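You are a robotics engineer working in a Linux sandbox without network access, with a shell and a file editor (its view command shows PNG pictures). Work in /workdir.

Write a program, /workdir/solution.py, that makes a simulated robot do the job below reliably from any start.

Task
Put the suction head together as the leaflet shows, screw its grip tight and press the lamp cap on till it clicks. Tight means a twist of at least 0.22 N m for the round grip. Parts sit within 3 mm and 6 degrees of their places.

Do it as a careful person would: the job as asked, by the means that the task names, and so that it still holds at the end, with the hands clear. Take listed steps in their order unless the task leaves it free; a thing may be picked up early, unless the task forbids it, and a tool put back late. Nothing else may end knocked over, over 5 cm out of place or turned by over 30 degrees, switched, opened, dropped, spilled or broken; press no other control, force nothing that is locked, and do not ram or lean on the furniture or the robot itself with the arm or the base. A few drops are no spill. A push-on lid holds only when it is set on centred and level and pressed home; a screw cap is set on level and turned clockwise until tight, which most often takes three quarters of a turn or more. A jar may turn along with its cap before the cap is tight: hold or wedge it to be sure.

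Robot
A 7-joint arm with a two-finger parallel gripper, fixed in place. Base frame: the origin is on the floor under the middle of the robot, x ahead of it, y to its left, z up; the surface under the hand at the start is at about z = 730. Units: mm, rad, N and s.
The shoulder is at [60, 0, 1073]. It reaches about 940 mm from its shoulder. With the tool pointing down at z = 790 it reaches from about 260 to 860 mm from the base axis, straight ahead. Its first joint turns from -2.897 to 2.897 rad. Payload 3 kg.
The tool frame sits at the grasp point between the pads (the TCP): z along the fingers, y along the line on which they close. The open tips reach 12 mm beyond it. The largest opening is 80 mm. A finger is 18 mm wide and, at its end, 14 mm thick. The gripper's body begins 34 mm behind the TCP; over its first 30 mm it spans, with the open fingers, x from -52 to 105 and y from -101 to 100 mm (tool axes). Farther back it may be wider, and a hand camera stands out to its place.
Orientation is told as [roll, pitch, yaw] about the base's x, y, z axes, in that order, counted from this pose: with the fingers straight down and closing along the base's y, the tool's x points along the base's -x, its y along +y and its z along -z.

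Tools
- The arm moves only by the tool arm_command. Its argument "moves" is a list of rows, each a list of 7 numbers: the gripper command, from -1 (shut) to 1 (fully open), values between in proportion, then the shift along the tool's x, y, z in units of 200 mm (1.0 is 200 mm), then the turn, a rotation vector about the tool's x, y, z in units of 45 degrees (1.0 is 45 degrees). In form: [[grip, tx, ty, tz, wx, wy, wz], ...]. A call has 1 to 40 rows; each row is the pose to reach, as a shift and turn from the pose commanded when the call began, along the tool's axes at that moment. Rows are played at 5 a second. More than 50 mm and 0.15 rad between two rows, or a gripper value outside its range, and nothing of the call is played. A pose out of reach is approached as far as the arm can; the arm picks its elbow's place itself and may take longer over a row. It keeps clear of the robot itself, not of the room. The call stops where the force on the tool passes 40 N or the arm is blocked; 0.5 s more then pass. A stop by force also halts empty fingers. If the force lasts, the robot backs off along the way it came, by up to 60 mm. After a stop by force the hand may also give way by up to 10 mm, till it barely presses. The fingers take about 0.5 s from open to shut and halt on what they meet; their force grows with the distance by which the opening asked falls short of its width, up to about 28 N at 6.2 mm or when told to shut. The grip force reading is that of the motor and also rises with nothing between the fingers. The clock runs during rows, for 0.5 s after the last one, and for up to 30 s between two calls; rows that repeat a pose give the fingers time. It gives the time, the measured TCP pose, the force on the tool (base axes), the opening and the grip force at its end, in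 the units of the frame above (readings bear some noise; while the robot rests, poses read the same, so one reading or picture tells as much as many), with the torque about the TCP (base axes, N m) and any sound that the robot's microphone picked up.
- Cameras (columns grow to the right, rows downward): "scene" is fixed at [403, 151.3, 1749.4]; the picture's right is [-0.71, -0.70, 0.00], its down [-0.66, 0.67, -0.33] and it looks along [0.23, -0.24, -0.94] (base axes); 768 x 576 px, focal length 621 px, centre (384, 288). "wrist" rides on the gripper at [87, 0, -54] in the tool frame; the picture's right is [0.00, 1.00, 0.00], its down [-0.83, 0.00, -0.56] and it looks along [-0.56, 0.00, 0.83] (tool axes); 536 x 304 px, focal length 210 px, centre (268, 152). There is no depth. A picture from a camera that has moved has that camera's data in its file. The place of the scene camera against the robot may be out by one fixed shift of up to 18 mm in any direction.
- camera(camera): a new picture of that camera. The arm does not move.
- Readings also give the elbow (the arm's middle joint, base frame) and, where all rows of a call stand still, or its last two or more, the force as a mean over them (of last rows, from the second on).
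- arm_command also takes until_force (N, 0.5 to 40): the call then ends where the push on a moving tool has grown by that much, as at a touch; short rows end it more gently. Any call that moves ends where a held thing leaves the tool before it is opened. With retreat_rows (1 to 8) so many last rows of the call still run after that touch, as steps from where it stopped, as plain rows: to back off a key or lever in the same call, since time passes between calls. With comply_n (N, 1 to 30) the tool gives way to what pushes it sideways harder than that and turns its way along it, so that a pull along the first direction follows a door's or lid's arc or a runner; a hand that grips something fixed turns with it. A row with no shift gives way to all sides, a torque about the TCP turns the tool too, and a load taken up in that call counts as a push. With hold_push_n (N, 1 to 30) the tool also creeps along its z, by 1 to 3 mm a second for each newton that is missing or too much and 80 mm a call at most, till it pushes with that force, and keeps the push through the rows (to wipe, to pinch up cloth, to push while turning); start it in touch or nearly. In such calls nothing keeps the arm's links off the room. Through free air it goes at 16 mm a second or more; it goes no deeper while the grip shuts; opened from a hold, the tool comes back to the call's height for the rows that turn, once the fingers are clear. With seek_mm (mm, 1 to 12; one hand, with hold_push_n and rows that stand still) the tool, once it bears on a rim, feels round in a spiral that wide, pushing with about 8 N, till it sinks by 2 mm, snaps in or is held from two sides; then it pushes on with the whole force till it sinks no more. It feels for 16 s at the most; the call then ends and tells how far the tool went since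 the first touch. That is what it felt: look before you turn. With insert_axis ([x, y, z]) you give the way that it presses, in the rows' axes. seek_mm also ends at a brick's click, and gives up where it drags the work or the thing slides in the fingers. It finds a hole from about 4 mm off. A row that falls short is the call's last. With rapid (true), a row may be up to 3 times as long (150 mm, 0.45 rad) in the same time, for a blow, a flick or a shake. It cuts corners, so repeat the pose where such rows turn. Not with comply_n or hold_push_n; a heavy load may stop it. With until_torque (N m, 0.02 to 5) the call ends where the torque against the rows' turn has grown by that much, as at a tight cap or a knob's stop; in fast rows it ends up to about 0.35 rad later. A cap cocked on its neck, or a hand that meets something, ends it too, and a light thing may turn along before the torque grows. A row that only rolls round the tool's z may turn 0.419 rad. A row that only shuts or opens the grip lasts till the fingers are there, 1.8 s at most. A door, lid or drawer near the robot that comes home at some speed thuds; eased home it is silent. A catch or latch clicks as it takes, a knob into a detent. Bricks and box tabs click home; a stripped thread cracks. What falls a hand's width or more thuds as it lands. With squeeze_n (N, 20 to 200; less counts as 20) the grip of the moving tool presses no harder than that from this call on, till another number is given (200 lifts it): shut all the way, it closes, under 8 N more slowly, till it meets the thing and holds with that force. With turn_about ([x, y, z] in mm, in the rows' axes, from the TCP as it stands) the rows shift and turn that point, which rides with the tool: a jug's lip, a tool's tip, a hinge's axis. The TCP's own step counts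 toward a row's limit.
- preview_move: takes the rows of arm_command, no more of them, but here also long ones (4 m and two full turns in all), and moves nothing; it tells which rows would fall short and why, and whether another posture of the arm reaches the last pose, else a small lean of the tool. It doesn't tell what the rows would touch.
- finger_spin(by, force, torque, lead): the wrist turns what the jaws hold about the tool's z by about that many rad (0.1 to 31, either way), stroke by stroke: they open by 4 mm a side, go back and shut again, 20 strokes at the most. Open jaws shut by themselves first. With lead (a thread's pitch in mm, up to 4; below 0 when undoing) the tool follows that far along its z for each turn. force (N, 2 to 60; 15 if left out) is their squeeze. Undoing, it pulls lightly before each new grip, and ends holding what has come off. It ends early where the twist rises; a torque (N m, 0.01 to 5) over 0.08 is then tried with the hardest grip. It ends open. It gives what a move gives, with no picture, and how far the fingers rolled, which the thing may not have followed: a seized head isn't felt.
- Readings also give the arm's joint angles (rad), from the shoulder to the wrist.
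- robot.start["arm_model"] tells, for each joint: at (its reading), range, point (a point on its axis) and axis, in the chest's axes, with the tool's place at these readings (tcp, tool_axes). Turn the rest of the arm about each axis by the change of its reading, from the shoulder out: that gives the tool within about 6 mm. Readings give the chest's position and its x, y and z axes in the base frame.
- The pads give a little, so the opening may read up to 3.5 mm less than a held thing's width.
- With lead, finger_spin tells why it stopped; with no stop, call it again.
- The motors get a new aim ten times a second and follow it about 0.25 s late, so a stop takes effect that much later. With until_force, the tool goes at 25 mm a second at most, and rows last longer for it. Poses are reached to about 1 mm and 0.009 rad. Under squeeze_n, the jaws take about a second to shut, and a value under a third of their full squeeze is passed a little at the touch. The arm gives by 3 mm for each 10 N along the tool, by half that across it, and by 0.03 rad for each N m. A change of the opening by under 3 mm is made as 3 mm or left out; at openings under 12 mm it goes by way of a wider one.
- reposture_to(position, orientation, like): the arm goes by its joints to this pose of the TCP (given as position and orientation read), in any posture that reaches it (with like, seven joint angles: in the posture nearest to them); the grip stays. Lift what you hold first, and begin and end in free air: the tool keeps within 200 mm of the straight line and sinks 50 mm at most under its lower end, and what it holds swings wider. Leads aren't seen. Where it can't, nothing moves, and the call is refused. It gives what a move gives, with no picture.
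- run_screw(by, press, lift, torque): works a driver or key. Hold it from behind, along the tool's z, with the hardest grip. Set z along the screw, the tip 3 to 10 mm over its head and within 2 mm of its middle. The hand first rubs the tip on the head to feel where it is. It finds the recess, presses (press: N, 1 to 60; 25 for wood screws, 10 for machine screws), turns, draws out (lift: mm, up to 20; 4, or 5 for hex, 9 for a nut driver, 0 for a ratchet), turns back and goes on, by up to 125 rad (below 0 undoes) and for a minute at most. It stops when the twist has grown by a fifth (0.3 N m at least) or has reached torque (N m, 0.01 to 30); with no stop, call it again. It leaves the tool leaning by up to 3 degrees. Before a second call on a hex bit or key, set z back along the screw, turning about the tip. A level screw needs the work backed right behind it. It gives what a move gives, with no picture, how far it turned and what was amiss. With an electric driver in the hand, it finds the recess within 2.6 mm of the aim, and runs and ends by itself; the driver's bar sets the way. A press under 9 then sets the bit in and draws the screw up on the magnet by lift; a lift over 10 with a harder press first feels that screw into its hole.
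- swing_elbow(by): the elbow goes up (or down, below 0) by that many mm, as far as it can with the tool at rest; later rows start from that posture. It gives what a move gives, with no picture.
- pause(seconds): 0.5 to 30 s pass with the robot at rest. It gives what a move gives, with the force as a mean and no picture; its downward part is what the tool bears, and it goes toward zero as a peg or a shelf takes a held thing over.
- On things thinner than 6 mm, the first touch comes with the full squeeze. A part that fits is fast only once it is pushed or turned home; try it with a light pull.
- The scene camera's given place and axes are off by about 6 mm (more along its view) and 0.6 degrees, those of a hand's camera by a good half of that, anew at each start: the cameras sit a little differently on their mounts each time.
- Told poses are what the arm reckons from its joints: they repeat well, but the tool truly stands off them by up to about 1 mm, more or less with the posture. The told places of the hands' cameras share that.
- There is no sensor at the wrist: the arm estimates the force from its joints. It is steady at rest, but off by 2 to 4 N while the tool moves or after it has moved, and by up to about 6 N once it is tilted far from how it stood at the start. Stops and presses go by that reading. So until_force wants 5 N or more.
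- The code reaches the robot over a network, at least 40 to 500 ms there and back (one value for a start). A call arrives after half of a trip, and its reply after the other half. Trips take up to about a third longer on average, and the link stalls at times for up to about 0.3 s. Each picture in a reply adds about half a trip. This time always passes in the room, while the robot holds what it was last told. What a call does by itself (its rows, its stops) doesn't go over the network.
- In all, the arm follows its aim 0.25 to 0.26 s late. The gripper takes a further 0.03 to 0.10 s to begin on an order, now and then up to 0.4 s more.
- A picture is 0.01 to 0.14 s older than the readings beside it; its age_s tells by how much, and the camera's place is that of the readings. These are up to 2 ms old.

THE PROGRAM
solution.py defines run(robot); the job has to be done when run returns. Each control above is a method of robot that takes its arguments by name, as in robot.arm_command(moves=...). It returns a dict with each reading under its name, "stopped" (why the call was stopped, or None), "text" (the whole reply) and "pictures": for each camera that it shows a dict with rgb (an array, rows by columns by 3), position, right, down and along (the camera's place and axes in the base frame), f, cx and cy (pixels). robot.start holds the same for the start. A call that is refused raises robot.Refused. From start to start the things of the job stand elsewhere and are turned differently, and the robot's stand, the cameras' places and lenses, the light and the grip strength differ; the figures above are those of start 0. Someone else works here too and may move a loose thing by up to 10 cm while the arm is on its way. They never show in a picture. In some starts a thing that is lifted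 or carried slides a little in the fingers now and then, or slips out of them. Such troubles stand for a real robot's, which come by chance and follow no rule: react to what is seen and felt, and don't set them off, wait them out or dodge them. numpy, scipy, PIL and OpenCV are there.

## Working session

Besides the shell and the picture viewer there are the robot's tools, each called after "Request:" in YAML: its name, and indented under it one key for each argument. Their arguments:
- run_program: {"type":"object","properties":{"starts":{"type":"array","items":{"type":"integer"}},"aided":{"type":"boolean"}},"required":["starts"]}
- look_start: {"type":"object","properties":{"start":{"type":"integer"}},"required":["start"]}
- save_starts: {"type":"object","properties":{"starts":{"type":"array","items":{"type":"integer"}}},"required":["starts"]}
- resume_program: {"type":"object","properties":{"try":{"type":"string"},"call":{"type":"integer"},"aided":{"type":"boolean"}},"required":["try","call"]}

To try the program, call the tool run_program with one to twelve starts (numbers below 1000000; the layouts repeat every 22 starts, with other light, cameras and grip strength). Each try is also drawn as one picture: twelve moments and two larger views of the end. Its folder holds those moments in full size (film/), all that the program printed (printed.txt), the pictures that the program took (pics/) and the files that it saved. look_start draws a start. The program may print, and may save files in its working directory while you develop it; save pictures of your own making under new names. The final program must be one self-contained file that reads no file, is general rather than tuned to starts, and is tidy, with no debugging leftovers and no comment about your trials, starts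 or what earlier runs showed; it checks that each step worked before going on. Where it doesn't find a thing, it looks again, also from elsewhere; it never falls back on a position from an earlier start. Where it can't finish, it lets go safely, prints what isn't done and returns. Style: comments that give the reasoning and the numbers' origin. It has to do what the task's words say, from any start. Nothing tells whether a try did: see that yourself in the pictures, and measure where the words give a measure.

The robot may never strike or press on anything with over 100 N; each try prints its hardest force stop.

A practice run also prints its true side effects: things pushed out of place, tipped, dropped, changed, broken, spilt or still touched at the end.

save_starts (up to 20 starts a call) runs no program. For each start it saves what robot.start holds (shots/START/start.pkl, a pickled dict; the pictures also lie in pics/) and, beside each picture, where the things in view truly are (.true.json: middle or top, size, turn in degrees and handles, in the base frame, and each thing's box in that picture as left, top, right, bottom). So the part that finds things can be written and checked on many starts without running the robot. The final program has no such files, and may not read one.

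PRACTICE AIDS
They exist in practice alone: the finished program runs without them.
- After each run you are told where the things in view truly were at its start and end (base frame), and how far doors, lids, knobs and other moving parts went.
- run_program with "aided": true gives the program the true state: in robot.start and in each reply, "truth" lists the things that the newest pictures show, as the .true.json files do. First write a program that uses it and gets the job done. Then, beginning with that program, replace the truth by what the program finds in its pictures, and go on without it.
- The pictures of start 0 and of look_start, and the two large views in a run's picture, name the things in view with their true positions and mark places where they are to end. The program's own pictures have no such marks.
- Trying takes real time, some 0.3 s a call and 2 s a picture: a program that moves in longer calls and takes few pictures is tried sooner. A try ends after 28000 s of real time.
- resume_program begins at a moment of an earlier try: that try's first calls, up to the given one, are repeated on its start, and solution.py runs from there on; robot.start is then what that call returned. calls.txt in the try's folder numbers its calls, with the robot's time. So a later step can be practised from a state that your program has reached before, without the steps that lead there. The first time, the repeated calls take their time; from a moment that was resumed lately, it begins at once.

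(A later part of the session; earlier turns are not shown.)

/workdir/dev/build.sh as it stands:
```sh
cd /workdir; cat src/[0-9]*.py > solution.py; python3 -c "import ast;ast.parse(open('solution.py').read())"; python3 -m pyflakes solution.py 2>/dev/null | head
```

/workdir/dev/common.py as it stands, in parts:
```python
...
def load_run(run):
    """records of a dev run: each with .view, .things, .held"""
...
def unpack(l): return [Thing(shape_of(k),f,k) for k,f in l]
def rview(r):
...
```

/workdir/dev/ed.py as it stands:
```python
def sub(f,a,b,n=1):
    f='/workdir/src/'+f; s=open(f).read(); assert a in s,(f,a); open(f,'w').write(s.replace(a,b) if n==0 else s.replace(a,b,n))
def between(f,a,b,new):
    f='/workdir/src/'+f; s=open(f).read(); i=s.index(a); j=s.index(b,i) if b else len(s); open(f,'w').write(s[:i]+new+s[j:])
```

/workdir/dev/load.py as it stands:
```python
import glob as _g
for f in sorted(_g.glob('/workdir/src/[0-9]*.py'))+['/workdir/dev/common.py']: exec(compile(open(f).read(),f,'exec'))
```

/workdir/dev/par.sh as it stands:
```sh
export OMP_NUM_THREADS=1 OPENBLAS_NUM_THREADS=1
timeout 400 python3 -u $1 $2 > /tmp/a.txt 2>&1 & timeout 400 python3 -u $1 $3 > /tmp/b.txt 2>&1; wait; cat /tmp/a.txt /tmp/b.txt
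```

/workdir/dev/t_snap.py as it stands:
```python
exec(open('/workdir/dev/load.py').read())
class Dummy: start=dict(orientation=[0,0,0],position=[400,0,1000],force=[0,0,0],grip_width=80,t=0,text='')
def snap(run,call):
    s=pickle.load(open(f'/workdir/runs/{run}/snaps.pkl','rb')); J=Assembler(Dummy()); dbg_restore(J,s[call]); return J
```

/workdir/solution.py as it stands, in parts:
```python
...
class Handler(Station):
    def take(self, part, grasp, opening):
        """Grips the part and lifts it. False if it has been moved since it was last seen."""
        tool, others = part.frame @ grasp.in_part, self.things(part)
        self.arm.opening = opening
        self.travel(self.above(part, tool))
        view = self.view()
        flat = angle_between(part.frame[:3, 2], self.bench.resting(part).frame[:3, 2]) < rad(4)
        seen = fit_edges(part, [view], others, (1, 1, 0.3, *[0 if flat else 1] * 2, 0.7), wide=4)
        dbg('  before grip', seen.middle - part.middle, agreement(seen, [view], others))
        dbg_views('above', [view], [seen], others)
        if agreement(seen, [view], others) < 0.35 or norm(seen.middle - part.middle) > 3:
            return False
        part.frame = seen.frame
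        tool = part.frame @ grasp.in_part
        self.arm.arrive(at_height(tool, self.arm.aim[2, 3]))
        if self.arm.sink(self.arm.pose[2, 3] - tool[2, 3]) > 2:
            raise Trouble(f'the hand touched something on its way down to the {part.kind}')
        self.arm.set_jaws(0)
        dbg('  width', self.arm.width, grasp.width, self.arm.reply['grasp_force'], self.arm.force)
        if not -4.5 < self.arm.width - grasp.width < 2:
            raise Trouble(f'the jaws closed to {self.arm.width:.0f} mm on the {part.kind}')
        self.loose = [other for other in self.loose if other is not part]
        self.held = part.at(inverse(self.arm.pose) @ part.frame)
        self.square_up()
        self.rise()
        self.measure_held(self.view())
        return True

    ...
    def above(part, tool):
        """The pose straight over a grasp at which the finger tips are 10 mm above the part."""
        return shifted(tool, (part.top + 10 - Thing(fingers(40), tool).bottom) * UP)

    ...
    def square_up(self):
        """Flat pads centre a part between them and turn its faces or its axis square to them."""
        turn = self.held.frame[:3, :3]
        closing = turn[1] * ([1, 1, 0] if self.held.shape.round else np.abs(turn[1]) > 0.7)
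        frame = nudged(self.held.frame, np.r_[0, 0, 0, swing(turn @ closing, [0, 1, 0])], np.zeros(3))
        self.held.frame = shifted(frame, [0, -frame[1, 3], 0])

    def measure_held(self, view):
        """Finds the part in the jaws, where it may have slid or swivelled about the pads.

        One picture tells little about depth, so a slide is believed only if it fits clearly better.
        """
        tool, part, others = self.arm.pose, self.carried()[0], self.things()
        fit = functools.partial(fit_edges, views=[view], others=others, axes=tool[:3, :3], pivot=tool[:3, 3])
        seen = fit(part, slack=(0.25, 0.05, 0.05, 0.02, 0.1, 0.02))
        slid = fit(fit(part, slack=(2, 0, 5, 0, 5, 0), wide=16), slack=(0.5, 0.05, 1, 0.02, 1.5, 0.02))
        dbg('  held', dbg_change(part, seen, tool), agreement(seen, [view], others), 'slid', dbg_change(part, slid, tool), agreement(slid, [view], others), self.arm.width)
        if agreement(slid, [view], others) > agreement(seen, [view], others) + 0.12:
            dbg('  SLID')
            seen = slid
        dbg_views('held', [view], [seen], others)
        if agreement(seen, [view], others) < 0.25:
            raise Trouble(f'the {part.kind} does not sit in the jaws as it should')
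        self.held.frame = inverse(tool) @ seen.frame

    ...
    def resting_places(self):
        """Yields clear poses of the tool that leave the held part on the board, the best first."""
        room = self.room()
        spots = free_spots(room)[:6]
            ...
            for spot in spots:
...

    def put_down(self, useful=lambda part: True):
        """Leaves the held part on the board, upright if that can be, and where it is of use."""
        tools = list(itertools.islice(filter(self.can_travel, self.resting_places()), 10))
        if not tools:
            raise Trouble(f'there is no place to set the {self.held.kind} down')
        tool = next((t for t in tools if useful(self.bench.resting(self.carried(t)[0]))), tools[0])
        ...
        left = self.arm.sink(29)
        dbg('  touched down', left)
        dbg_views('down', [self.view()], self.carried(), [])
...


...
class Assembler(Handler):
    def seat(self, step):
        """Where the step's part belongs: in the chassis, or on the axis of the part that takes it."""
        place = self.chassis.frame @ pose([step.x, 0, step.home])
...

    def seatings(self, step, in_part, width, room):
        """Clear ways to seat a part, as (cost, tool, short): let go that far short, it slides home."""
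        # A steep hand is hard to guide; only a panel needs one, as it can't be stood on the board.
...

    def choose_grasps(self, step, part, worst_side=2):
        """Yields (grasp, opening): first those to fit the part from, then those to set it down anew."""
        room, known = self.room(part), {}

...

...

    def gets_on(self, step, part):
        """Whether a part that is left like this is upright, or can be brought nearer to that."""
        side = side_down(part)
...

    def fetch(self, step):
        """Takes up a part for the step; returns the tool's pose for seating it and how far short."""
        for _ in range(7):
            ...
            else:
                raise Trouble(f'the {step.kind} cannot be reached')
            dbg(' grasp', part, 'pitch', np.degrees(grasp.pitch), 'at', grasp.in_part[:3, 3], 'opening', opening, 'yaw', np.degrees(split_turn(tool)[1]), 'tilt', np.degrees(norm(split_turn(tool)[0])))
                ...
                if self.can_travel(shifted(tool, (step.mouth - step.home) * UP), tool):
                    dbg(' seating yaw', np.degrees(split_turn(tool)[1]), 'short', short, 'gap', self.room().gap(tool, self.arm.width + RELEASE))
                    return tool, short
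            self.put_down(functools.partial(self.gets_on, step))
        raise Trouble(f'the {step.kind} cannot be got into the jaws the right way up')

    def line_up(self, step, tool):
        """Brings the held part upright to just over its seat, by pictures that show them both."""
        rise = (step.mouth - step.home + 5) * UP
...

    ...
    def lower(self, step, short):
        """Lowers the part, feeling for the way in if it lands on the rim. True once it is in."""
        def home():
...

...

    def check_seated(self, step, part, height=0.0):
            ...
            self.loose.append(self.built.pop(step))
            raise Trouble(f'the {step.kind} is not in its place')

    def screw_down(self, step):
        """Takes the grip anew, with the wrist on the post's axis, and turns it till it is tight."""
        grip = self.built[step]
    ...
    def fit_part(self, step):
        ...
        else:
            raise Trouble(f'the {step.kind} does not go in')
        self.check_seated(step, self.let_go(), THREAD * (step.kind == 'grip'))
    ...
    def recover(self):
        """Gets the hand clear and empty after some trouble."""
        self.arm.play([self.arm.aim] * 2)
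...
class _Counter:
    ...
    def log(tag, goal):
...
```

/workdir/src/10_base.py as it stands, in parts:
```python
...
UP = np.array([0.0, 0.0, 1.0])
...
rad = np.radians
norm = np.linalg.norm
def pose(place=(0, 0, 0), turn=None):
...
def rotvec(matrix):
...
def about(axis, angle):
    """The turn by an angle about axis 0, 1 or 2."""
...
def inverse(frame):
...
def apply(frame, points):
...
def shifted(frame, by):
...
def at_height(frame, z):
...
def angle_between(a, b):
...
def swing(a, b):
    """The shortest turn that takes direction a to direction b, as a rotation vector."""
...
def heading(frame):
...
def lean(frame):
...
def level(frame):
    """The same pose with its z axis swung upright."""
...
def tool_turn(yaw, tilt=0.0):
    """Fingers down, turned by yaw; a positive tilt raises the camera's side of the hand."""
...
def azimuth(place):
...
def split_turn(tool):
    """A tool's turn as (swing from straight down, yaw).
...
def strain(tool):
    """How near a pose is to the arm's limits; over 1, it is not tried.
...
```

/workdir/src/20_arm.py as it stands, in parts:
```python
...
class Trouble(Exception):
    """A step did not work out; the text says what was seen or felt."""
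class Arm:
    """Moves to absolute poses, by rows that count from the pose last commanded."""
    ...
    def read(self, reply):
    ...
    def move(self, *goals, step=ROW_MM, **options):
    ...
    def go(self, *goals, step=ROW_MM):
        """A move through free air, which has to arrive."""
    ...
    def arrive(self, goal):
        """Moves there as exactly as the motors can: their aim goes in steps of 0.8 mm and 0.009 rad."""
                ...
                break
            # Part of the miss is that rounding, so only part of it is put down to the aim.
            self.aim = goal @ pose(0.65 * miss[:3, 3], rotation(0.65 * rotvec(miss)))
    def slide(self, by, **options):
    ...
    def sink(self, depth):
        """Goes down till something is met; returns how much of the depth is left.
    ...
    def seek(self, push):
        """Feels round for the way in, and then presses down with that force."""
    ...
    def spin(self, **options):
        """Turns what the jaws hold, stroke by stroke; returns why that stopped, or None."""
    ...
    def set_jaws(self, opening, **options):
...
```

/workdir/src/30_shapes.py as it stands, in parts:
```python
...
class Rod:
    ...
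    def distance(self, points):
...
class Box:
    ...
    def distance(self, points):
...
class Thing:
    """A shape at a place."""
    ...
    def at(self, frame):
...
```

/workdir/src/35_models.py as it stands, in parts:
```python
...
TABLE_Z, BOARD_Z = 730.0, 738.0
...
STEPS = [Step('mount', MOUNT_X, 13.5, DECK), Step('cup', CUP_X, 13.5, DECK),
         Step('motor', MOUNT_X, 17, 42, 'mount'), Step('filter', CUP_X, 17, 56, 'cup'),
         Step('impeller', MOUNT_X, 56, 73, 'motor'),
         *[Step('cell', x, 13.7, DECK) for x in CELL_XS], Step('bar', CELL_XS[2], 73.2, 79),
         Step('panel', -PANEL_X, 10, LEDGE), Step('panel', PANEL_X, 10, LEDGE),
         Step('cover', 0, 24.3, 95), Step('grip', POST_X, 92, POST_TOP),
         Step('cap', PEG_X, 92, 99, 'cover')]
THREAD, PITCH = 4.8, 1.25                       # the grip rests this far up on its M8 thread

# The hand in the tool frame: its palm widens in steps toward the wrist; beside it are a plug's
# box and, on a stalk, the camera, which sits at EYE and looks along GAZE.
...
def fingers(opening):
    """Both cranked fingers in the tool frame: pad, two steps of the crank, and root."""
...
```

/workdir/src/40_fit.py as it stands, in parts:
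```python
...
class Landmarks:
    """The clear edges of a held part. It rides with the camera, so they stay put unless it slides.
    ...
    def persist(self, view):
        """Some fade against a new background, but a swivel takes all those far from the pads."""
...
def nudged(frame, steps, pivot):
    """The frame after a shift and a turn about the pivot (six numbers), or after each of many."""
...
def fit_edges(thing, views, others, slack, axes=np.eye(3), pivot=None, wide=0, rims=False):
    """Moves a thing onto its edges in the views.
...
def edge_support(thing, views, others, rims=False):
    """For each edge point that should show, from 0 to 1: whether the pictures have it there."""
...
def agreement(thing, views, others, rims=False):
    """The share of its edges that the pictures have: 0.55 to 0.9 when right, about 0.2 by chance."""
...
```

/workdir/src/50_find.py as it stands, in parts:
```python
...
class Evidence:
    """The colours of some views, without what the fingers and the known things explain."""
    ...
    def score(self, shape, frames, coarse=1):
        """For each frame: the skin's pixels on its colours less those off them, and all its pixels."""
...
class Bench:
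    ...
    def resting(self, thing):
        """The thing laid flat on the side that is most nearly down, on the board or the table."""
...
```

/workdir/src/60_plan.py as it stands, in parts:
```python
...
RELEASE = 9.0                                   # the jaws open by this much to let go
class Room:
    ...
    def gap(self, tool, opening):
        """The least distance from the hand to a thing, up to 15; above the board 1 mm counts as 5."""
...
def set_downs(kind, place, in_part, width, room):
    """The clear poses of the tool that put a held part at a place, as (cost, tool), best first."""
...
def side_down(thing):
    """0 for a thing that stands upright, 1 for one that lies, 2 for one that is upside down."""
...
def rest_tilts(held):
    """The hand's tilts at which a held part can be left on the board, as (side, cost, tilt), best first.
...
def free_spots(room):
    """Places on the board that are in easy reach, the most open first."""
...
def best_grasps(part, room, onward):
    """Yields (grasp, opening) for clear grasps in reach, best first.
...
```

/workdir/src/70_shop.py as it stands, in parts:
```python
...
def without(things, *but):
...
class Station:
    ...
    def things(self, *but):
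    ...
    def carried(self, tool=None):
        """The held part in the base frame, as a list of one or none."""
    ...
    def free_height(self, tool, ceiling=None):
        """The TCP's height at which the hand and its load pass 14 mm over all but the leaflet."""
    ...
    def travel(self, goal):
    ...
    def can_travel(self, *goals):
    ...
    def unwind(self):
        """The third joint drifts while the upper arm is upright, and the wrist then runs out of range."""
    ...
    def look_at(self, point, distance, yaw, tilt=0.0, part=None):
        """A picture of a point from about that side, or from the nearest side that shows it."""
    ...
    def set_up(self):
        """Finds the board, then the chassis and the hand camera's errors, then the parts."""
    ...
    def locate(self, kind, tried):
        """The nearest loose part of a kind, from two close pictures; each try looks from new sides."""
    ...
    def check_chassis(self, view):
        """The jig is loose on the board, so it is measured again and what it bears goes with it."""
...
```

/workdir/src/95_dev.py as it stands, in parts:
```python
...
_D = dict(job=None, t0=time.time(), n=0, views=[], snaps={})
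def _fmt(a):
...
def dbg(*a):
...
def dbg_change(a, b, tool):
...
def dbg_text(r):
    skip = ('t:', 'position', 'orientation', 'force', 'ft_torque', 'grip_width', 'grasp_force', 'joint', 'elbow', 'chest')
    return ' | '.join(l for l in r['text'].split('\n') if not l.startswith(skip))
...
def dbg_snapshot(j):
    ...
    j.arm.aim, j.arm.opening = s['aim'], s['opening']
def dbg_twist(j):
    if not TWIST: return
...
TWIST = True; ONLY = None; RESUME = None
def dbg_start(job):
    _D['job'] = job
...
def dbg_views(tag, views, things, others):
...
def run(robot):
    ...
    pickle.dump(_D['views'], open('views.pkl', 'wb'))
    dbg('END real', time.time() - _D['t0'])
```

```bash
cd /workdir; cat > src/80_job.py <<'E'


# ----------------------------------------------------------------------------------------------
# Taking parts up and setting them down
# ----------------------------------------------------------------------------------------------

class Handler(Station):

    def __init__(self, robot):
        super().__init__(robot)
        self.landmarks = None                   # of the held part, from the last picture

    def take(self, part, grasp, opening, least):
        """Grips the part and lifts it. False if, from close by, it is not as it was last seen."""
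        tool, others = part.frame @ grasp.in_part, self.things(part)
        self.arm.opening = opening
        self.travel(self.above(part, tool))
        view = self.view()
        tipped = angle_between(part.frame[:3, 2], self.bench.resting(part).frame[:3, 2]) > rad(4)
        seen = fit_edges(part, [view], others, (1, 1, 0.3, tipped, tipped, 0.7), wide=4)
        dbg('  before grip', seen.middle - part.middle, agreement(seen, [view], others))
        dbg_views('above', [view], [seen], others)
        if agreement(seen, [view], others) < least or norm(seen.middle - part.middle) > 3:
            return False
        part.frame = seen.frame
        tool = part.frame @ grasp.in_part
        self.arm.arrive(at_height(tool, self.arm.aim[2, 3]))
        if self.arm.sink(self.arm.pose[2, 3] - tool[2, 3]) > 2:
            raise Trouble(f'the hand touched something on its way down to the {part.kind}')
        self.arm.set_jaws(0)
        dbg('  width', self.arm.width, grasp.width, self.arm.reply['grasp_force'], self.arm.force)
        if not -4.5 < self.arm.width - grasp.width < 2:
            raise Trouble(f'the jaws closed to {self.arm.width:.0f} mm on the {part.kind}')
        self.loose = without(self.loose, part)
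        self.held, self.landmarks = part.at(inverse(self.arm.pose) @ part.frame), None
        self.square_up()
        self.measure_held(self.view())
        dbg_drop(self, 'lift')
        self.rise()
        self.measure_held(self.view())
        return True

    @staticmethod
    def above(part, tool):
        """The pose straight over a grasp at which the finger tips are 10 mm above the part."""
        return shifted(tool, (part.top + 10 - Thing(fingers(40), tool).bottom) * UP)

    def rise(self):
        self.arm.go(at_height(self.arm.aim, max(self.free_height(self.arm.aim), self.arm.aim[2, 3])), step=25)

    def square_up(self):
        """Flat pads centre a part between them and turn its faces or its axis square to them."""
        turn = self.held.frame[:3, :3]
        closing = turn[1] * ([1, 1, 0] if self.held.shape.round else np.abs(turn[1]) > 0.7)
        frame = nudged(self.held.frame, np.r_[0, 0, 0, swing(turn @ closing, [0, 1, 0])], np.zeros(3))
        self.held.frame = shifted(frame, [0, -frame[1, 3], 0])

    def measure_held(self, view):
        """Finds the part in the jaws, where it may have slid or swivelled about the pads.

        One picture tells little about depth. So a slide is looked for only when the landmarks have
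        moved, and it is believed only if it fits the edges clearly better and the colours no worse.
        """
        tool, part, others = self.arm.pose, self.carried()[0], self.things()
        if self.arm.width < 4:
            raise Trouble(f'the {part.kind} has slipped out of the jaws')
        if not (self.landmarks and self.landmarks.persist(view)):
            rims = part.shape.round
            fit = functools.partial(fit_edges, views=[view], others=others, axes=tool[:3, :3], pivot=tool[:3, 3])
            same = fit(part, slack=(0.25, 0.05, 0.05, 0.02, 0.1, 0.02))
            slid = max((fit(fit(part, slack=(2, 0, 5, 0, swivel, 0), wide=18, rims=rims),
                            slack=(0.5, 0, 1, 0, 1.5, 0), rims=rims) for swivel in (1, 4, 10)),
                       key=lambda thing: agreement(thing, [view], others, rims))
            before, after = (agreement(thing, [view], others, rims) for thing in (same, slid))
            colours, pixels = Evidence([view], []).score(part.shape, np.array([same.frame, slid.frame]))
            moved = after > before + (0.12 if self.landmarks else 0.25) and colours[1] > colours[0] - 0.05 * pixels[0]
            dbg('  held', dbg_change(part, same, tool), before, 'slid', dbg_change(part, slid, tool), after, (colours[1] - colours[0]) / pixels[0], 'SLID' * moved)
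            part = slid if moved else same
            dbg_views('held', [view], [part], others)
            if agreement(part, [view], others) < 0.25:
                raise Trouble(f'the {part.kind} does not sit in the jaws as it should')
            self.held.frame = inverse(tool) @ part.frame
        self.landmarks = Landmarks(view, part)

    def let_go(self):
        """Opens and rises clear of the part."""
        part, self.held = self.carried()[0], None
        self.last_left = part.middle
        self.arm.set_jaws(self.arm.width + RELEASE + 1)
        self.arm.slide(max(part.top + 12 - Thing(fingers(40), self.arm.pose).bottom, 0) * UP, step=15)

    def resting_places(self):
        """Yields clear poses of the tool that leave the held part on the board, the best first."""
        room = self.room()
        spots = free_spots(room)[:6]
        for _, _, tilt in rest_tilts(self.held)[:3]:
            for spot in spots:
                tools = []
                for yaw in rad(np.arange(0, 360, 30)):
                    tool = pose(turn=tool_turn(yaw, tilt))
                    part = self.carried(tool)[0]
                    tools.append(shifted(tool, spot - [*part.middle[:2], part.bottom]))
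                for tool in sorted(filter(within_reach, tools), key=awkwardness):
                    if (self.carried(tool)[0].distance(room.points).min() > 15
                            and room.gap(shifted(tool, 2 * UP), self.arm.width + RELEASE) > 8):
                        yield tool

    def put_down(self, useful=lambda part: True):
        """Leaves the held part on the board, upright if that can be, and where it is of use."""
        tools = list(itertools.islice(filter(self.can_travel, self.resting_places()), 10))
        if not tools:
            raise Trouble(f'there is no place to set the {self.held.kind} down')
        tool = next((t for t in tools if useful(self.bench.resting(self.carried(t)[0]))), tools[0])
        dbg(' put down', self.carried(tool)[0], 'yaw', np.degrees(split_turn(tool)[1]), 'tilt', np.degrees(norm(split_turn(tool)[0])))
        self.travel(shifted(tool, 25 * UP))
        left = self.arm.sink(29)
        dbg('  touched down', left)
        self.loose.append(self.bench.resting(self.carried()[0]))
        self.let_go()

    def empty_hand(self):
        """Gets the hand clear and empty after some trouble."""
        self.arm.set_jaws(self.arm.opening)     # for a fresh reading
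        if self.held and self.arm.width < 4:
            self.last_left, self.held = self.carried()[0].middle, None
        if not self.held:
            self.arm.set_jaws(self.arm.width + RELEASE)
        self.rise()
        self.unwind()
        if self.held:
            self.put_down()


# ----------------------------------------------------------------------------------------------
# The job
# ----------------------------------------------------------------------------------------------

class Assembler(Handler):

    def __init__(self, robot):
        super().__init__(robot)
        self.done = []                          # the steps whose parts were seen to be in place
        self.tried = []                         # the tool's poses for the grasps made in this step

    def seat(self, step):
        """Where the step's part belongs: in the chassis, or on the axis of the part that takes it."""
        place = self.chassis.frame @ pose([step.x, 0, step.home])
        for other, host in self.built.items():
            if other.kind == step.host:
                spot = apply(host.frame, [step.x - other.x, 0, step.mouth - other.home])
                place[:2, 3] = spot[:2]
        return place

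    # Getting a part into the jaws the right way up

    def seatings(self, step, in_part, width, room):
        """Clear ways to seat a part, as (cost, tool, short): let go that far short, it slides home."""
        # A steep hand is hard to guide; only a panel needs one, as it can't be stood on the board.
        if angle_between(in_part[:3, 2], -UP) < rad(53 if step.kind == 'panel' else 27):
            for short in (0, 2, 4) if step.kind == 'mount' else (0,):
                ways = set_downs(step.kind, shifted(self.seat(step), short * UP), in_part, width, room)
                if ways:
                    return [(cost + short, tool, short) for cost, tool in ways]
        return []

    def choose_grasps(self, step, part, worst_side=2):
        """Yields (grasp, opening): first those to fit the part from, then those to set it down anew."""
        room, known = self.room(part), {}

        def onward(grasp):
            held = part.at(inverse(grasp.in_part))
            key = (round(grasp.pitch, 2), grasp.width, *np.round(held.frame[:3, 3], 1))
            if key not in known:
                costs = [cost for cost, _, _ in self.seatings(step, grasp.in_part, grasp.width, room)]
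                known[key] = min(costs or [20 + 20 * side + cost for side, cost, _ in rest_tilts(held)
                                           if side <= worst_side], default=None)
            # A grasp that has led to trouble is not the first choice again.
            changes = [inverse(tool) @ part.frame @ grasp.in_part for tool in self.tried]
            repeats = sum(norm(change[:3, 3]) < 25 and norm(rotvec(change)) < rad(20) for change in changes)
            return known[key] and known[key] + 2 * repeats

        return best_grasps(part, room, onward)

    def gets_on(self, step, part):
        """Whether a part that is left like this is upright, or can be brought nearer to that."""
        side = side_down(part)
        return side == 0 or any(self.choose_grasps(step, part, side - 1))

    def pick(self, step):
        part = self.locate(step.kind, len(self.tried))
        self.unwind()
        for grasp, opening in itertools.islice(self.choose_grasps(step, part), 25):
            tool = part.frame @ grasp.in_part
            if self.can_travel(self.above(part, tool), tool):
                dbg(' grasp', part, 'pitch', np.degrees(grasp.pitch), 'at', grasp.in_part[:3, 3], 'opening', opening, 'yaw', np.degrees(split_turn(tool)[1]), 'tilt', np.degrees(norm(split_turn(tool)[0])), 'gap', self.room(part).gap(tool, opening))
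                least = 0.35 if self.tried else 0.45        # on a first doubt, better look again
                self.tried.append(tool)
                return self.take(part, grasp, opening, least)
        raise Trouble(f'the {step.kind} cannot be reached')

    def fetch(self, step):
        """Takes up a part for the step; returns the tool's pose for seating it and how far short."""
        for _ in range(8):
            if self.held or self.pick(step):
                self.unwind()
                for _, tool, short in self.seatings(step, inverse(self.held.frame), self.arm.width, self.room())[:6]:
                    if self.can_travel(shifted(tool, (step.mouth - step.home) * UP), tool):
                        dbg(' seating yaw', np.degrees(split_turn(tool)[1]), 'short', short, 'gap', self.room().gap(tool, self.arm.width + RELEASE))
                        return tool, short
                self.put_down(functools.partial(self.gets_on, step))
        raise Trouble(f'the {step.kind} cannot be got into the jaws the right way up')

    # Putting it in its seat

    def line_up(self, step, in_seat):
        """Brings the held part upright to just over its seat, by pictures that show them both."""
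        def over(height):
            place = shifted(self.seat(step) @ in_seat, (step.mouth - step.home + height) * UP)
            return place @ inverse(self.held.frame)

        self.travel(over(17))
        dbg_drop(self, 'hover')
        for _ in range(4):
            view = self.view()
            self.measure_held(view)
            self.check_chassis(view)
            dbg_views('hover', [view], [self.chassis, *self.built.values(), *self.carried()], self.things() + self.carried())
            miss = norm((self.carried(over(5))[0].frame - self.carried()[0].frame)[:3, 3])
            self.arm.arrive(over(5))
            if miss < 1.5:
                break

    def height_left(self, step):
        return self.carried()[0].frame[2, 3] - self.seat(step)[2, 3]

    def caught_end(self, step):
        """Dips the cover between the panels; returns the end (1 or -1) that lands on one, else 0.

        That is not felt: so far from the pads, a light touch swivels the cover in the jaws.
        """
        self.arm.sink(self.height_left(step) - (step.mouth - step.home) + 10)
        self.measure_held(self.view())
        slope = self.carried()[0].frame[2, 0]
        dbg('  dipped', self.height_left(step), np.degrees(slope))
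        return np.sign(slope) * (abs(slope) > rad(1.3))

    def lower(self, step, short):
        """Lowers the part, feeling for the way in if it lands on the rim. True once it is in."""
        def home():
            dbg('  lowered', 'left', self.height_left(step), 'off', (inverse(self.seat(step)) @ self.carried()[0].frame)[:2, 3], self.arm.force, dbg_text(self.arm.reply)[:200] * ('mean' in self.arm.reply['text']))
            if step.kind == 'cap':
                return 'snap' in self.arm.sounds or 'click' in self.arm.sounds
            return self.height_left(step) < short + 2.5 + THREAD * (step.kind == 'grip')

        self.arm.sounds = ''
        self.arm.sink(self.height_left(step) - short + 3 * (not short))
        if home():
            return True
        self.arm.seek(18 if step.kind == 'cap' else 9)
        return home()

    def insert(self, step):
        tool, short = self.fetch(step)
        in_seat = pose(turn=(inverse(self.seat(step)) @ tool @ self.held.frame)[:3, :3])
        for _ in range(3):
            self.line_up(step, in_seat)
            end = self.caught_end(step) if step.kind == 'cover' else 0
            if not end and self.lower(step, short):
                self.built[step] = self.carried()[0]
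                return self.let_go()
            in_seat[0, 3] -= 1.5 * end          # the cover has 1.9 mm to spare at each end
            self.arm.go(shifted(self.arm.aim, (step.mouth - step.home + 17 - self.height_left(step)) * UP), step=10)
        raise Trouble(f'the {step.kind} does not go in')

    def check_seated(self, step, proud=0.0):
        """Measures a part that was let go, and may stand that much proud, from three sides at most.

        If it is not in its place it counts as loose again.
        """
        views = [self.view()]
        for turn in (70, -70, None):
            self.check_chassis(views[-1])
            part, seat = self.built[step], self.seat(step)[:3, 3]
            others = self.things(part)
            seen = part.at(pose(seat + proud * UP, level(part.frame)[:3, :3]))
            seen = fit_edges(seen, views, others, (0.7, 0.7, 3, 1, 1, 0.5), wide=8)
            off = seen.frame[:3, 3] - seat
            dbg('  seated', off, np.degrees(lean(seen.frame)), agreement(seen, views, others))
            dbg_views('seated', views[-1:], [seen], others)
            off[2] -= np.clip(off[2], 0, proud)
            if norm(off) < 2.8 and lean(seen.frame) < rad(5) and agreement(seen, views, others) > 0.45:
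                self.built[step] = seen
                return
            if turn:
                self.arm.opening = Arm.FULL
                views.append(self.look_at(seen.middle, 180, azimuth(seat) + rad(turn), part=part))
        self.built.pop(step)
        self.loose.append(seen)
        raise Trouble(f'the {step.kind} is not in its place')

    def withstands(self, torque):
        """Whether the grip stands that twist; the arm itself gives by 0.03 rad for each N m."""
        self.arm.set_jaws(0)
        self.arm.set_jaws(0)
        at_rest = self.arm.reply['ft_torque'][2]
        for _ in range(8):
            self.arm.move(self.arm.aim @ pose(turn=about(2, 0.01)))
            dbg('   twist', self.arm.reply['ft_torque'][2] - at_rest)
            if abs(self.arm.reply['ft_torque'][2] - at_rest) > torque:
                return True
        return False

    def screw_down(self, step):
        """Takes the grip anew, with the wrist on the post's axis, and turns it till it is tight."""
        axis = self.seat(step)[:3, 3] + THREAD * UP
        tool = pose(axis + 44 * UP, tool_turn(azimuth(axis) + rad(45)))
        self.arm.opening = 50
        self.travel(self.above(self.built[step], tool))
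        self.arm.arrive(tool)
        tight = False
        for _ in range(5):
            stopped = self.arm.spin(by=31, force=20, torque=1.6 * TIGHT, lead=PITCH)
            dbg('  spin', dbg_text(self.arm.reply), self.arm.reply['ft_torque'], 'sunk', tool[2, 3] - self.arm.pose[2, 3])
            tight = stopped and self.withstands(1.3 * TIGHT)
            if tight:
                break
        self.arm.set_jaws(50)
        self.arm.go(self.above(self.built[step], self.arm.aim), step=15)
        if not tight:
            raise Trouble('the grip does not get tight')

    def do(self, step):
        if step not in self.built:
            self.insert(step)
        if step.kind == 'grip':
            self.check_seated(step, THREAD)
            self.screw_down(step)
        self.check_seated(step)
        self.done.append(step)
        self.tried = []

    # The whole of it

    def inspect(self):
        """Looks at the head from two sides. Parts that should show and don't have to be fitted anew."""
        self.arm.set_jaws(Arm.FULL)
        middle, yaw = apply(self.chassis.frame, 50 * UP), heading(self.chassis.frame) + np.pi / 2
        views = [self.look_at(middle, 250, yaw + rad(turn), rad(15)) for turn in (-40, 40)]
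        for view in views:
            self.check_chassis(view)
        for step in list(self.done):
            others = self.things(self.built[step])
            seen = fit_edges(self.built[step], views, others, (0.7, 0.7, 0.7, 0.5, 0.5, 0.3))
            support = edge_support(seen, views, others)
            dbg('  inspect', step.kind, len(support), support.sum() / (len(support) + 1e-6))
            if len(support) > 60 and support.mean() < 0.3:
                self.done.remove(step)
                del self.built[step]

    def todo(self):
        return [step for step in STEPS if step not in self.done]

    def assemble(self):
        troubles, shaken = collections.Counter(), False
        while self.todo():
            step = self.todo()[0]
            dbg('STEP', step.kind, step.x, 'shaken' * shaken)
            dbg_snapshot(self)
            try:
                if shaken:
                    shaken = False
                    self.empty_hand()
                    self.inspect()
                    continue
                self.do(step)
                if not self.todo():
                    self.inspect()
            except (Trouble, self.arm.robot.Refused) as trouble:
                dbg('TROUBLE', trouble, '|', dbg_text(self.arm.reply)[:200])
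                troubles[step] += 1
                shaken = True
                if troubles[step] > 5:
                    raise

    def stand_down(self):
        """Leaves nothing in the jaws, and the hand clear of the work."""
        try:
            self.empty_hand()
        except (Trouble, self.arm.robot.Refused):
            if self.held:                       # no good place: set it down on whatever is under it
                self.arm.sink(self.carried()[0].bottom - TABLE_Z)
                self.let_go()
        self.arm.move(at_height(self.arm.aim, max(self.arm.aim[2, 3], 950)))


def run(robot):
    job = Assembler(robot)
    dbg_start(job)
    try:
        job.set_up()
        job.assemble()
    except (Trouble, robot.Refused) as trouble:
        print(f'Stopped: {trouble}. Not done:', ', '.join(step.kind for step in job.todo()))
    if job.bench:
        job.stand_down()
E
cat > /tmp/e.py <<'E'
exec(open('/workdir/dev/ed.py').read())
sub('35_models.py',"""# the grip rests this far up on its M8 thread
""","""# the grip rests this far up on its M8 thread
TIGHT = 0.22                                    # N m, from the task
""")
between('95_dev.py',"def dbg_twist","def dbg_start",'''def dbg_drop(j, when):
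    key = (j.held.kind, when)
    if key in DROP:
        h = DROP.pop(key); dbg('DEV DROP', key)
        if when == 'lift': j.arm.slide(h * UP)
        else: j.arm.slide(np.array(h, float))
        j.arm.set_jaws(j.arm.width + 6); j.arm.set_jaws(0)
ONLY = None; RESUME = None; DROP = {}
''')
sub('95_dev.py',"""    dbg('END real', time.time() - _D['t0'])""","""    dbg('END real', time.time() - _D['t0'], 'todo', len(_D['job'].todo()))""")
E
python3 /tmp/e.py; sh dev/build.sh
cat > /tmp/t.py <<'E'
exec(open('/workdir/dev/t_snap.py').read())
Dummy.start.update({'joint angles':[0]*7,'stopped':None})
J=snap('012_start1',91); J.bench.leaflet=unpack(pickle.load(open('/tmp/fix1.pkl','rb')))[3:]
part=[p for p in J.loose if p.kind=='motor'][0]; print(_fmt(part),part.frame[:3,2])
t0=time.time()
for g,o in itertools.islice(J.choose_grasps(STEPS[2],part),6):
    tool=part.frame@g.in_part
    print(round(time.time()-t0,1),np.degrees(g.pitch),g.in_part[:3,3].round(1),o,'yaw',np.degrees(split_turn(tool)[1]).round(),'tilt',np.degrees(norm(split_turn(tool)[0])).round(),'roll',np.degrees(tool[2,1]).round(),'gap',J.room(part).gap(tool,o).round(1),'strain',round(strain(tool),2))
E
sed -i "s/t=0,text='')/t=0,text='',stopped=None,**{'joint angles':[0]*7})/" dev/t_snap.py dev/t_plan.py; python3 /tmp/t.py
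```

```text
motor@[858.7, 248.2, 744.5]/90 [ 0.99960639 -0.02805485  0.        ]
2.0 105.00000000000001 [-8.7  0.  26.2] 48 yaw 178.0 tilt 15.0 roll 0.0 gap 5.2 strain 0.99
2.1 105.00000000000001 [-10.1   0.   25.8] 48 yaw 178.0 tilt 15.0 roll 0.0 gap 5.9 strain 0.98
2.1 105.00000000000001 [-6.8  0.  24.7] 48 yaw 178.0 tilt 15.0 roll 0.0 gap 4.7 strain 0.98
2.1 105.00000000000001 [-6.8  0.  26.7] 48 yaw 178.0 tilt 15.0 roll 0.0 gap 4.4 strain 0.99
2.1 105.00000000000001 [-8.7  0.  24.2] 48 yaw 178.0 tilt 15.0 roll 0.0 gap 4.4 strain 0.97
2.1 105.00000000000001 [-3.9  0.  25.5] 39 yaw 178.0 tilt 15.0 roll 0.0 gap 4.9 strain 0.99
```

```bash
cd /workdir; cat > /tmp/e.py <<'E'
exec(open('/workdir/dev/ed.py').read())
f='80_job.py'
between(f,"    def check_seated","        views = [self.view()]",'''    def is_seated(self, step, proud=0.0):
        """Measures a part that was let go, and may stand that much proud, from three sides at most."""
''')
sub(f,"""                self.built[step] = seen
                return
""","""                self.built[step] = seen
                return True
""")
sub(f,"""        self.built.pop(step)
        self.loose.append(seen)
        raise Trouble(f'the {step.kind} is not in its place')
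""","""        return False
""")
between(f,"        if step.kind == 'grip':\n            self.check_seated","        self.done.append",'''        if not self.is_seated(step, THREAD * (step.kind == 'grip')):
            self.loose.append(self.built.pop(step))
            raise Trouble(f'the {step.kind} is not in its place')
        if step.kind == 'grip':
            self.screw_down(step)
            if not self.is_seated(step):
                raise Trouble('the grip is tight but not down on the cover')
''')
E
python3 /tmp/e.py; sh dev/build.sh; grep -n "check_seated" src/*
```

```text
(no output)
```

Request:
run_program:
  starts: [1,11,12,20]

```text
start 1: the program ran to its end; ended at 88 s after 46 calls; force stops 0; side effects: vac mount is still touched; picture: runs/014_start1/film.png
truly, at the start (base frame, mm): dust cup middle [512.0, 264.0, 759.0], turned -64.0 degrees; filter cartridge middle [670.0, 331.0, 765.0], turned -10.0 degrees; motor mount middle [519.0, 127.0, 752.0], turned -29.0 degrees; fan motor middle [861.0, 249.0, 745.0], turned 89.0 degrees; impeller middle [597.0, 201.0, 744.0], turned -59.0 degrees; battery cell middle [414.0, -317.0, 763.0], turned -71.0 degrees; battery cell middle [548.0, -337.0, 770.0], turned -95.0 degrees; battery cell middle [527.0, -26.0, 770.0], turned 164.0 degrees; battery cell middle [625.0, -336.0, 770.0], turned 162.0 degrees; battery cell middle [526.0, -466.0, 763.0], turned 98.0 degrees; contact bar middle [531.0, -238.0, 744.0], turned -164.0 degrees; end panel middle [752.0, 270.0, 780.0], turned -90.0 degrees; end panel middle [752.0, 210.0, 780.0], turned -90.0 degrees; head cover middle [765.0, -20.0, 775.0], turned -90.0 degrees; round grip middle [759.0, -179.0, 764.0], turned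 18.0 degrees; lamp cap middle [582.0, -320.0, 744.0], turned 140.0 degrees
truly, at the end (base frame, mm): dust cup middle [512.0, 264.0, 759.0], turned -64.0 degrees; filter cartridge middle [670.0, 331.0, 765.0], turned -10.0 degrees; motor mount middle [519.0, 127.0, 752.0], turned -28.0 degrees; fan motor middle [861.0, 249.0, 745.0], turned 89.0 degrees; impeller middle [597.0, 201.0, 744.0], turned -59.0 degrees; battery cell middle [414.0, -317.0, 763.0], turned -71.0 degrees; battery cell middle [548.0, -337.0, 770.0], turned -95.0 degrees; battery cell middle [527.0, -26.0, 770.0], turned 164.0 degrees; battery cell middle [625.0, -336.0, 770.0], turned 162.0 degrees; battery cell middle [526.0, -466.0, 763.0], turned 98.0 degrees; contact bar middle [531.0, -238.0, 744.0], turned -164.0 degrees; end panel middle [752.0, 270.0, 780.0], turned -90.0 degrees; end panel middle [752.0, 210.0, 780.0], turned -90.0 degrees; head cover middle [765.0, -20.0, 775.0], turned -90.0 degrees; round grip middle [759.0, -179.0, 764.0], turned 18.0 degrees; lamp cap middle [582.0, -320.0, 744.0], turned 140.0 degrees
                  ~~~~~~~^~~~~~~
TypeError: can't multiply sequence by non-int of type 'numpy.bool'

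start 11: the program ran to its end; ended at 113 s after 46 calls; force stops 0; side effects: vac mount is still touched; picture: runs/014_start11/film.png
truly, at the start (base frame, mm): dust cup middle [537.0, 238.0, 759.0], turned 133.0 degrees; filter cartridge middle [769.0, 397.0, 765.0], turned -133.0 degrees; motor mount middle [513.0, 359.0, 752.0], turned -127.0 degrees; fan motor middle [870.0, 330.0, 745.0], turned 96.0 degrees; impeller middle [590.0, 356.0, 744.0], turned 32.0 degrees; battery cell middle [600.0, -211.0, 770.0], turned 160.0 degrees; battery cell middle [531.0, -15.0, 770.0], turned -85.0 degrees; battery cell middle [569.0, -246.0, 770.0], turned -73.0 degrees; battery cell middle [501.0, -252.0, 770.0], turned -163.0 degrees; battery cell middle [669.0, -433.0, 763.0], turned -117.0 degrees; contact bar middle [543.0, -151.0, 744.0], turned -156.0 degrees; end panel middle [752.0, 320.0, 780.0], turned -90.0 degrees; end panel middle [752.0, 260.0, 780.0], turned -90.0 degrees; head cover middle [765.0, 30.0, 775.0], turned -90.0 degrees; round grip middle [710.0, -141.0, 764.0], turned -152.0 degrees; lamp cap middle [618.0, -247.0, 744.0], turned -68.0 degrees
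truly, at the end (base frame, mm): dust cup middle [537.0, 238.0, 759.0], turned 133.0 degrees; filter cartridge middle [769.0, 397.0, 765.0], turned -133.0 degrees; motor mount middle [512.0, 359.0, 752.0], turned -127.0 degrees; fan motor middle [870.0, 330.0, 745.0], turned 96.0 degrees; impeller middle [590.0, 356.0, 744.0], turned 32.0 degrees; battery cell middle [600.0, -211.0, 770.0], turned 160.0 degrees; battery cell middle [531.0, -15.0, 770.0], turned -85.0 degrees; battery cell middle [569.0, -246.0, 770.0], turned -73.0 degrees; battery cell middle [501.0, -252.0, 770.0], turned -163.0 degrees; battery cell middle [669.0, -433.0, 763.0], turned -117.0 degrees; contact bar middle [543.0, -151.0, 744.0], turned -156.0 degrees; end panel middle [752.0, 320.0, 780.0], turned -90.0 degrees; end panel middle [752.0, 260.0, 780.0], turned -90.0 degrees; head cover middle [765.0, 30.0, 775.0], turned -90.0 degrees; round grip middle [710.0, -141.0, 764.0], turned -152.0 degrees; lamp cap middle [618.0, -247.0, 744.0], turned -68.0 degrees
                  ~~~~~~~^~~~~~~
TypeError: can't multiply sequence by non-int of type 'numpy.bool'

start 12: the program ran to its end; ended at 112 s after 46 calls; force stops 0; side effects: vac mount is still touched; picture: runs/014_start12/film.png
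truly, at the start (base frame, mm): dust cup middle [539.0, 302.0, 759.0], turned -28.0 degrees; filter cartridge middle [684.0, 343.0, 765.0], turned -54.0 degrees; motor mount middle [584.0, 388.0, 752.0], turned 42.0 degrees; fan motor middle [873.0, 212.0, 745.0], turned 90.0 degrees; impeller middle [521.0, 394.0, 744.0], turned 4.0 degrees; battery cell middle [558.0, -84.0, 770.0], turned -167.0 degrees; battery cell middle [617.0, -197.0, 770.0], turned -2.0 degrees; battery cell middle [514.0, -77.0, 770.0], turned -69.0 degrees; battery cell middle [562.0, -332.0, 770.0], turned 21.0 degrees; battery cell middle [660.0, -382.0, 770.0], turned -90.0 degrees; contact bar middle [529.0, -208.0, 744.0], turned 149.0 degrees; end panel middle [752.0, 270.0, 780.0], turned -90.0 degrees; end panel middle [752.0, 210.0, 780.0], turned -90.0 degrees; head cover middle [765.0, -20.0, 775.0], turned -90.0 degrees; round grip middle [801.0, -174.0, 764.0], turned -171.0 degrees; lamp cap middle [582.0, -283.0, 744.0], turned 68.0 degrees
truly, at the end (base frame, mm): dust cup middle [539.0, 302.0, 759.0], turned -28.0 degrees; filter cartridge middle [684.0, 343.0, 765.0], turned -54.0 degrees; motor mount middle [584.0, 388.0, 752.0], turned 42.0 degrees; fan motor middle [873.0, 212.0, 745.0], turned 90.0 degrees; impeller middle [521.0, 394.0, 744.0], turned 4.0 degrees; battery cell middle [558.0, -84.0, 770.0], turned -167.0 degrees; battery cell middle [617.0, -197.0, 770.0], turned -2.0 degrees; battery cell middle [514.0, -77.0, 770.0], turned -69.0 degrees; battery cell middle [562.0, -332.0, 770.0], turned 21.0 degrees; battery cell middle [660.0, -382.0, 770.0], turned -90.0 degrees; contact bar middle [529.0, -208.0, 744.0], turned 149.0 degrees; end panel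 middle [752.0, 270.0, 780.0], turned -90.0 degrees; end panel middle [752.0, 210.0, 780.0], turned -90.0 degrees; head cover middle [765.0, -20.0, 775.0], turned -90.0 degrees; round grip middle [801.0, -174.0, 764.0], turned -171.0 degrees; lamp cap middle [582.0, -283.0, 744.0], turned 68.0 degrees
                  ~~~~~~~^~~~~~~
TypeError: can't multiply sequence by non-int of type 'numpy.bool'

start 20: the program ran to its end; ended at 93 s after 47 calls; force stops 0; side effects: vac mount is still touched; picture: runs/014_start20/film.png
truly, at the start (base frame, mm): dust cup middle [596.0, 236.0, 759.0], turned 112.0 degrees; filter cartridge middle [737.0, 366.0, 765.0], turned 144.0 degrees; motor mount middle [567.0, 383.0, 752.0], turned 153.0 degrees; fan motor middle [865.0, 372.0, 745.0], turned -93.0 degrees; impeller middle [494.0, 184.0, 743.0], turned -126.0 degrees; battery cell middle [503.0, -144.0, 770.0], turned 166.0 degrees; battery cell middle [542.0, -101.0, 770.0], turned 25.0 degrees; battery cell middle [535.0, -243.0, 770.0], turned -125.0 degrees; battery cell middle [536.0, -19.0, 770.0], turned -110.0 degrees; battery cell middle [626.0, -351.0, 770.0], turned 136.0 degrees; contact bar middle [594.0, -237.0, 744.0], turned -89.0 degrees; end panel middle [752.0, 320.0, 780.0], turned -90.0 degrees; end panel middle [752.0, 260.0, 780.0], turned -90.0 degrees; head cover middle [765.0, 30.0, 775.0], turned -90.0 degrees; round grip middle [696.0, -195.0, 764.0], turned -120.0 degrees; lamp cap middle [524.0, 15.0, 744.0], turned 11.0 degrees
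truly, at the end (base frame, mm): dust cup middle [596.0, 236.0, 759.0], turned 112.0 degrees; filter cartridge middle [737.0, 366.0, 765.0], turned 144.0 degrees; motor mount middle [567.0, 383.0, 752.0], turned 153.0 degrees; fan motor middle [865.0, 372.0, 745.0], turned -93.0 degrees; impeller middle [494.0, 184.0, 743.0], turned -126.0 degrees; battery cell middle [503.0, -144.0, 770.0], turned 166.0 degrees; battery cell middle [542.0, -101.0, 770.0], turned 25.0 degrees; battery cell middle [535.0, -243.0, 770.0], turned -125.0 degrees; battery cell middle [536.0, -19.0, 770.0], turned -110.0 degrees; battery cell middle [626.0, -351.0, 770.0], turned 136.0 degrees; contact bar middle [594.0, -237.0, 744.0], turned -89.0 degrees; end panel middle [752.0, 320.0, 780.0], turned -90.0 degrees; end panel middle [752.0, 260.0, 780.0], turned -90.0 degrees; head cover middle [765.0, 30.0, 775.0], turned -90.0 degrees; round grip middle [696.0, -195.0, 764.0], turned -120.0 degrees; lamp cap middle [524.0, 15.0, 744.0], turned 11.0 degrees
                  ~~~~~~~^~~~~~~
TypeError: can't multiply sequence by non-int of type 'numpy.bool'
```

```bash
cd /workdir; sed -i "s/'SLID' \* moved/'SLID' * int(moved)/" src/80_job.py; sh dev/build.sh; grep -n "' \* " src/[2-8]*.py | cut -c1-60; cat > dev/t_held.py <<'E'
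exec(open('/workdir/dev/t_snap.py').read())
import sys
rng=np.random.default_rng(0)
def dbg(*a): OUT.append(' '.join(_fmt(x) for x in a))
for run in sys.argv[1:]:
    recs=load_run(run); s=pickle.load(open(f'/workdir/runs/{run}/snaps.pkl','rb')); J=snap(run,min(s)); k=0
    for r in recs:
        if not r['held']: k=0; continue
        k+=1
        if k>1: continue
        v=rview(r); th=unpack(r['things']); J.things=lambda *a: th; J.arm.pose=r['tool']; J.arm.width=r['width']
        base=unpack(r['held'])[0]; base.frame=inverse(r['tool'])@base.frame; row=[]
        for d in ([0]*6,[0,0,4,0,0,0],[0,0,1.5,0,rad(6),0]):
            J.held=base.at(nudged(base.frame,-np.array(d,float),np.zeros(3))); J.landmarks=None; OUT=[]
            if any(d): J.landmarks=type('L',(),dict(persist=lambda s,v:False))()
            try: J.measure_held(v)
            except Trouble: row.append('TROUBLE'); continue
            foot=(J.held.frame-base.frame)[:3,3]; row.append(f"{foot[0]:+.1f},{foot[2]:+.1f},{np.degrees(rotvec(J.held.frame@inverse(base.frame))[1]):+.1f}{'*'*('SLID' in OUT[-1])}")
        print(run[-2:],int(r['t']),base.kind[:5],' '.join(row))
E
sh dev/par.sh dev/t_held.py "012_start21" "012_start5"
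```

```text
src/50_find.py:213:        dbg('  find', 'aloft' * aloft, th
src/80_job.py:77:            dbg('  held', dbg_change(part, 
src/80_job.py:365:            dbg('STEP', step.kind, step.x,
21 83 mount -0.4,-0.0,-0.0 -0.7,+0.0,-0.3* -0.7,+0.0,-0.3*
21 112 cup -0.4,-0.0,+0.1 +0.2,-1.1,-0.6* -0.3,-0.1,+0.3*
21 149 motor +0.1,+0.0,-0.1 -1.4,+1.2,+2.2* -1.6,+0.6,-1.3*
21 185 filte -0.1,-0.0,-0.0 -0.3,-0.0,-0.2* -0.3,-0.0,-0.2*
21 222 impel +0.3,-0.0,-0.0 +0.7,-0.3,+0.1* +0.7,-0.3,+0.1*
21 258 cell -0.1,+0.0,-0.0 -0.5,-0.1,-1.4* -0.5,-0.1,-1.4*
21 292 cell -0.0,+0.0,-0.0 -0.0,-0.4,-1.0* -5.5,-1.7,-6.0
21 329 cell -0.5,-0.0,-0.1 -0.5,-0.7,-1.1* -0.4,-0.7,-1.2*
21 365 cell -0.1,+0.0,-0.0 +0.0,-0.7,-1.2* +0.1,-0.7,-1.2*
21 409 cell -0.2,-0.0,-0.0 +2.0,-2.1,+1.8* +2.1,-2.2,+1.9*
21 442 cell -0.4,-0.0,-0.1 -0.3,-0.6,-0.9* -0.3,-0.6,-0.9*
21 480 bar -0.1,+0.0,-0.1 -0.3,+0.2,-0.3* -0.3,+0.2,-0.3*
21 515 panel -0.2,-0.0,+0.1 -0.1,+0.2,+0.7* -0.1,+0.2,+0.7*
21 551 panel -0.8,-0.0,-0.0 -0.9,+0.1,+0.2* -0.9,+0.1,+0.1*
21 585 cover +0.5,+0.0,+0.1 +1.7,-0.1,+0.5* +2.0,-0.2,+0.4*
21 621 grip -0.0,-0.0,+0.0 +0.4,-4.0,+0.0 -5.2,-1.8,-6.0
21 785 cap -0.1,-0.0,-0.0 +0.9,-1.8,+7.0* +1.9,-2.4,+8.3*
21 876 cap +0.3,+0.0,+0.0 -0.9,+1.4,+7.8* -0.9,+1.4,+7.8*
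21 908 cap +0.1,+0.0,-0.0 +3.0,-1.8,+4.9* +3.0,-1.7,+4.9*
t5 84 mount -0.2,+0.0,-0.0 -0.5,+0.1,-0.3* -0.5,+0.1,-0.3*
t5 113 cup +0.0,+0.0,+0.1 +0.3,-0.8,-0.4* +0.3,-0.8,-0.4*
t5 149 motor +0.3,-0.0,-0.0 -0.7,+0.9,-0.2* -0.7,+0.9,-0.2*
t5 183 motor -0.1,+0.0,-0.1 -1.3,+0.4,-1.1* -1.3,+0.4,-1.1*
t5 214 motor -0.0,+0.0,-0.1 -1.2,+0.4,-1.1* -1.1,+0.4,-1.1*
t5 251 filte +0.2,+0.0,-0.0 +0.1,-0.1,-0.3* +0.1,-0.1,-0.3*
t5 285 impel -0.1,-0.0,-0.0 +0.1,-0.2,-0.0* +0.0,-0.1,-0.1*
t5 320 cell -0.1,-0.0,+0.0 +0.5,-0.1,+3.1* +0.6,-0.1,+3.1*
t5 357 cell +0.1,+0.0,-0.0 -0.0,-0.2,-0.6* -0.0,-0.2,-0.6*
t5 391 cell -0.3,-0.0,-0.0 +0.3,-1.0,-0.7* +0.3,-1.0,-0.7*
t5 454 cell -0.3,-0.0,-0.0 -0.2,-0.7,-1.1* -0.2,-0.7,-1.1*
t5 492 cell -0.2,-0.0,-0.0 -0.6,-0.6,-1.3* -0.7,-0.5,-1.3*
t5 526 cell -0.4,-0.0,-0.0 -0.4,-0.6,-0.9* -0.4,-0.6,-0.9*
t5 563 bar -0.3,-0.0,+0.0 -0.3,-0.1,+0.1* -0.3,-0.1,+0.1*
t5 598 panel -0.3,+0.0,-0.0 -0.1,-4.0,+0.0 -8.4,-0.8,-6.0
t5 631 panel -0.2,+0.0,-0.0 +0.8,-4.1,+0.1 -2.1,+4.8,-3.5*
t5 667 cover +0.6,-0.0,+0.1 +0.7,-0.1,+0.1* +0.7,-0.1,+0.1*
t5 703 grip -0.7,-0.1,+0.1 -0.2,-4.0,-0.0 -4.8,-1.2,-5.9
t5 881 cap -0.4,-0.0,-0.0 TROUBLE -0.2,-0.4,-0.7*
```

```bash
cd /workdir; sed -i "s/(0.12 if self.landmarks else 0.25)/(0.07 if self.landmarks else 0.25)/" src/80_job.py; sh dev/build.sh; cat > dev/sum.sh <<'E'
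# usage: sum.sh RUNPREFIX
for d in /workdir/runs/$1*; do echo "== $(basename $d): $(tail -1 $d/log.txt)"; grep -E "TROUBLE|CRASH|Error|SLID|STOP|gone|put down|aloft|dipped|mean force|DEV" $d/log.txt | grep -v "rose to the torque" | cut -c1-${2:-170}; done
E
```

```text
(no output)
```

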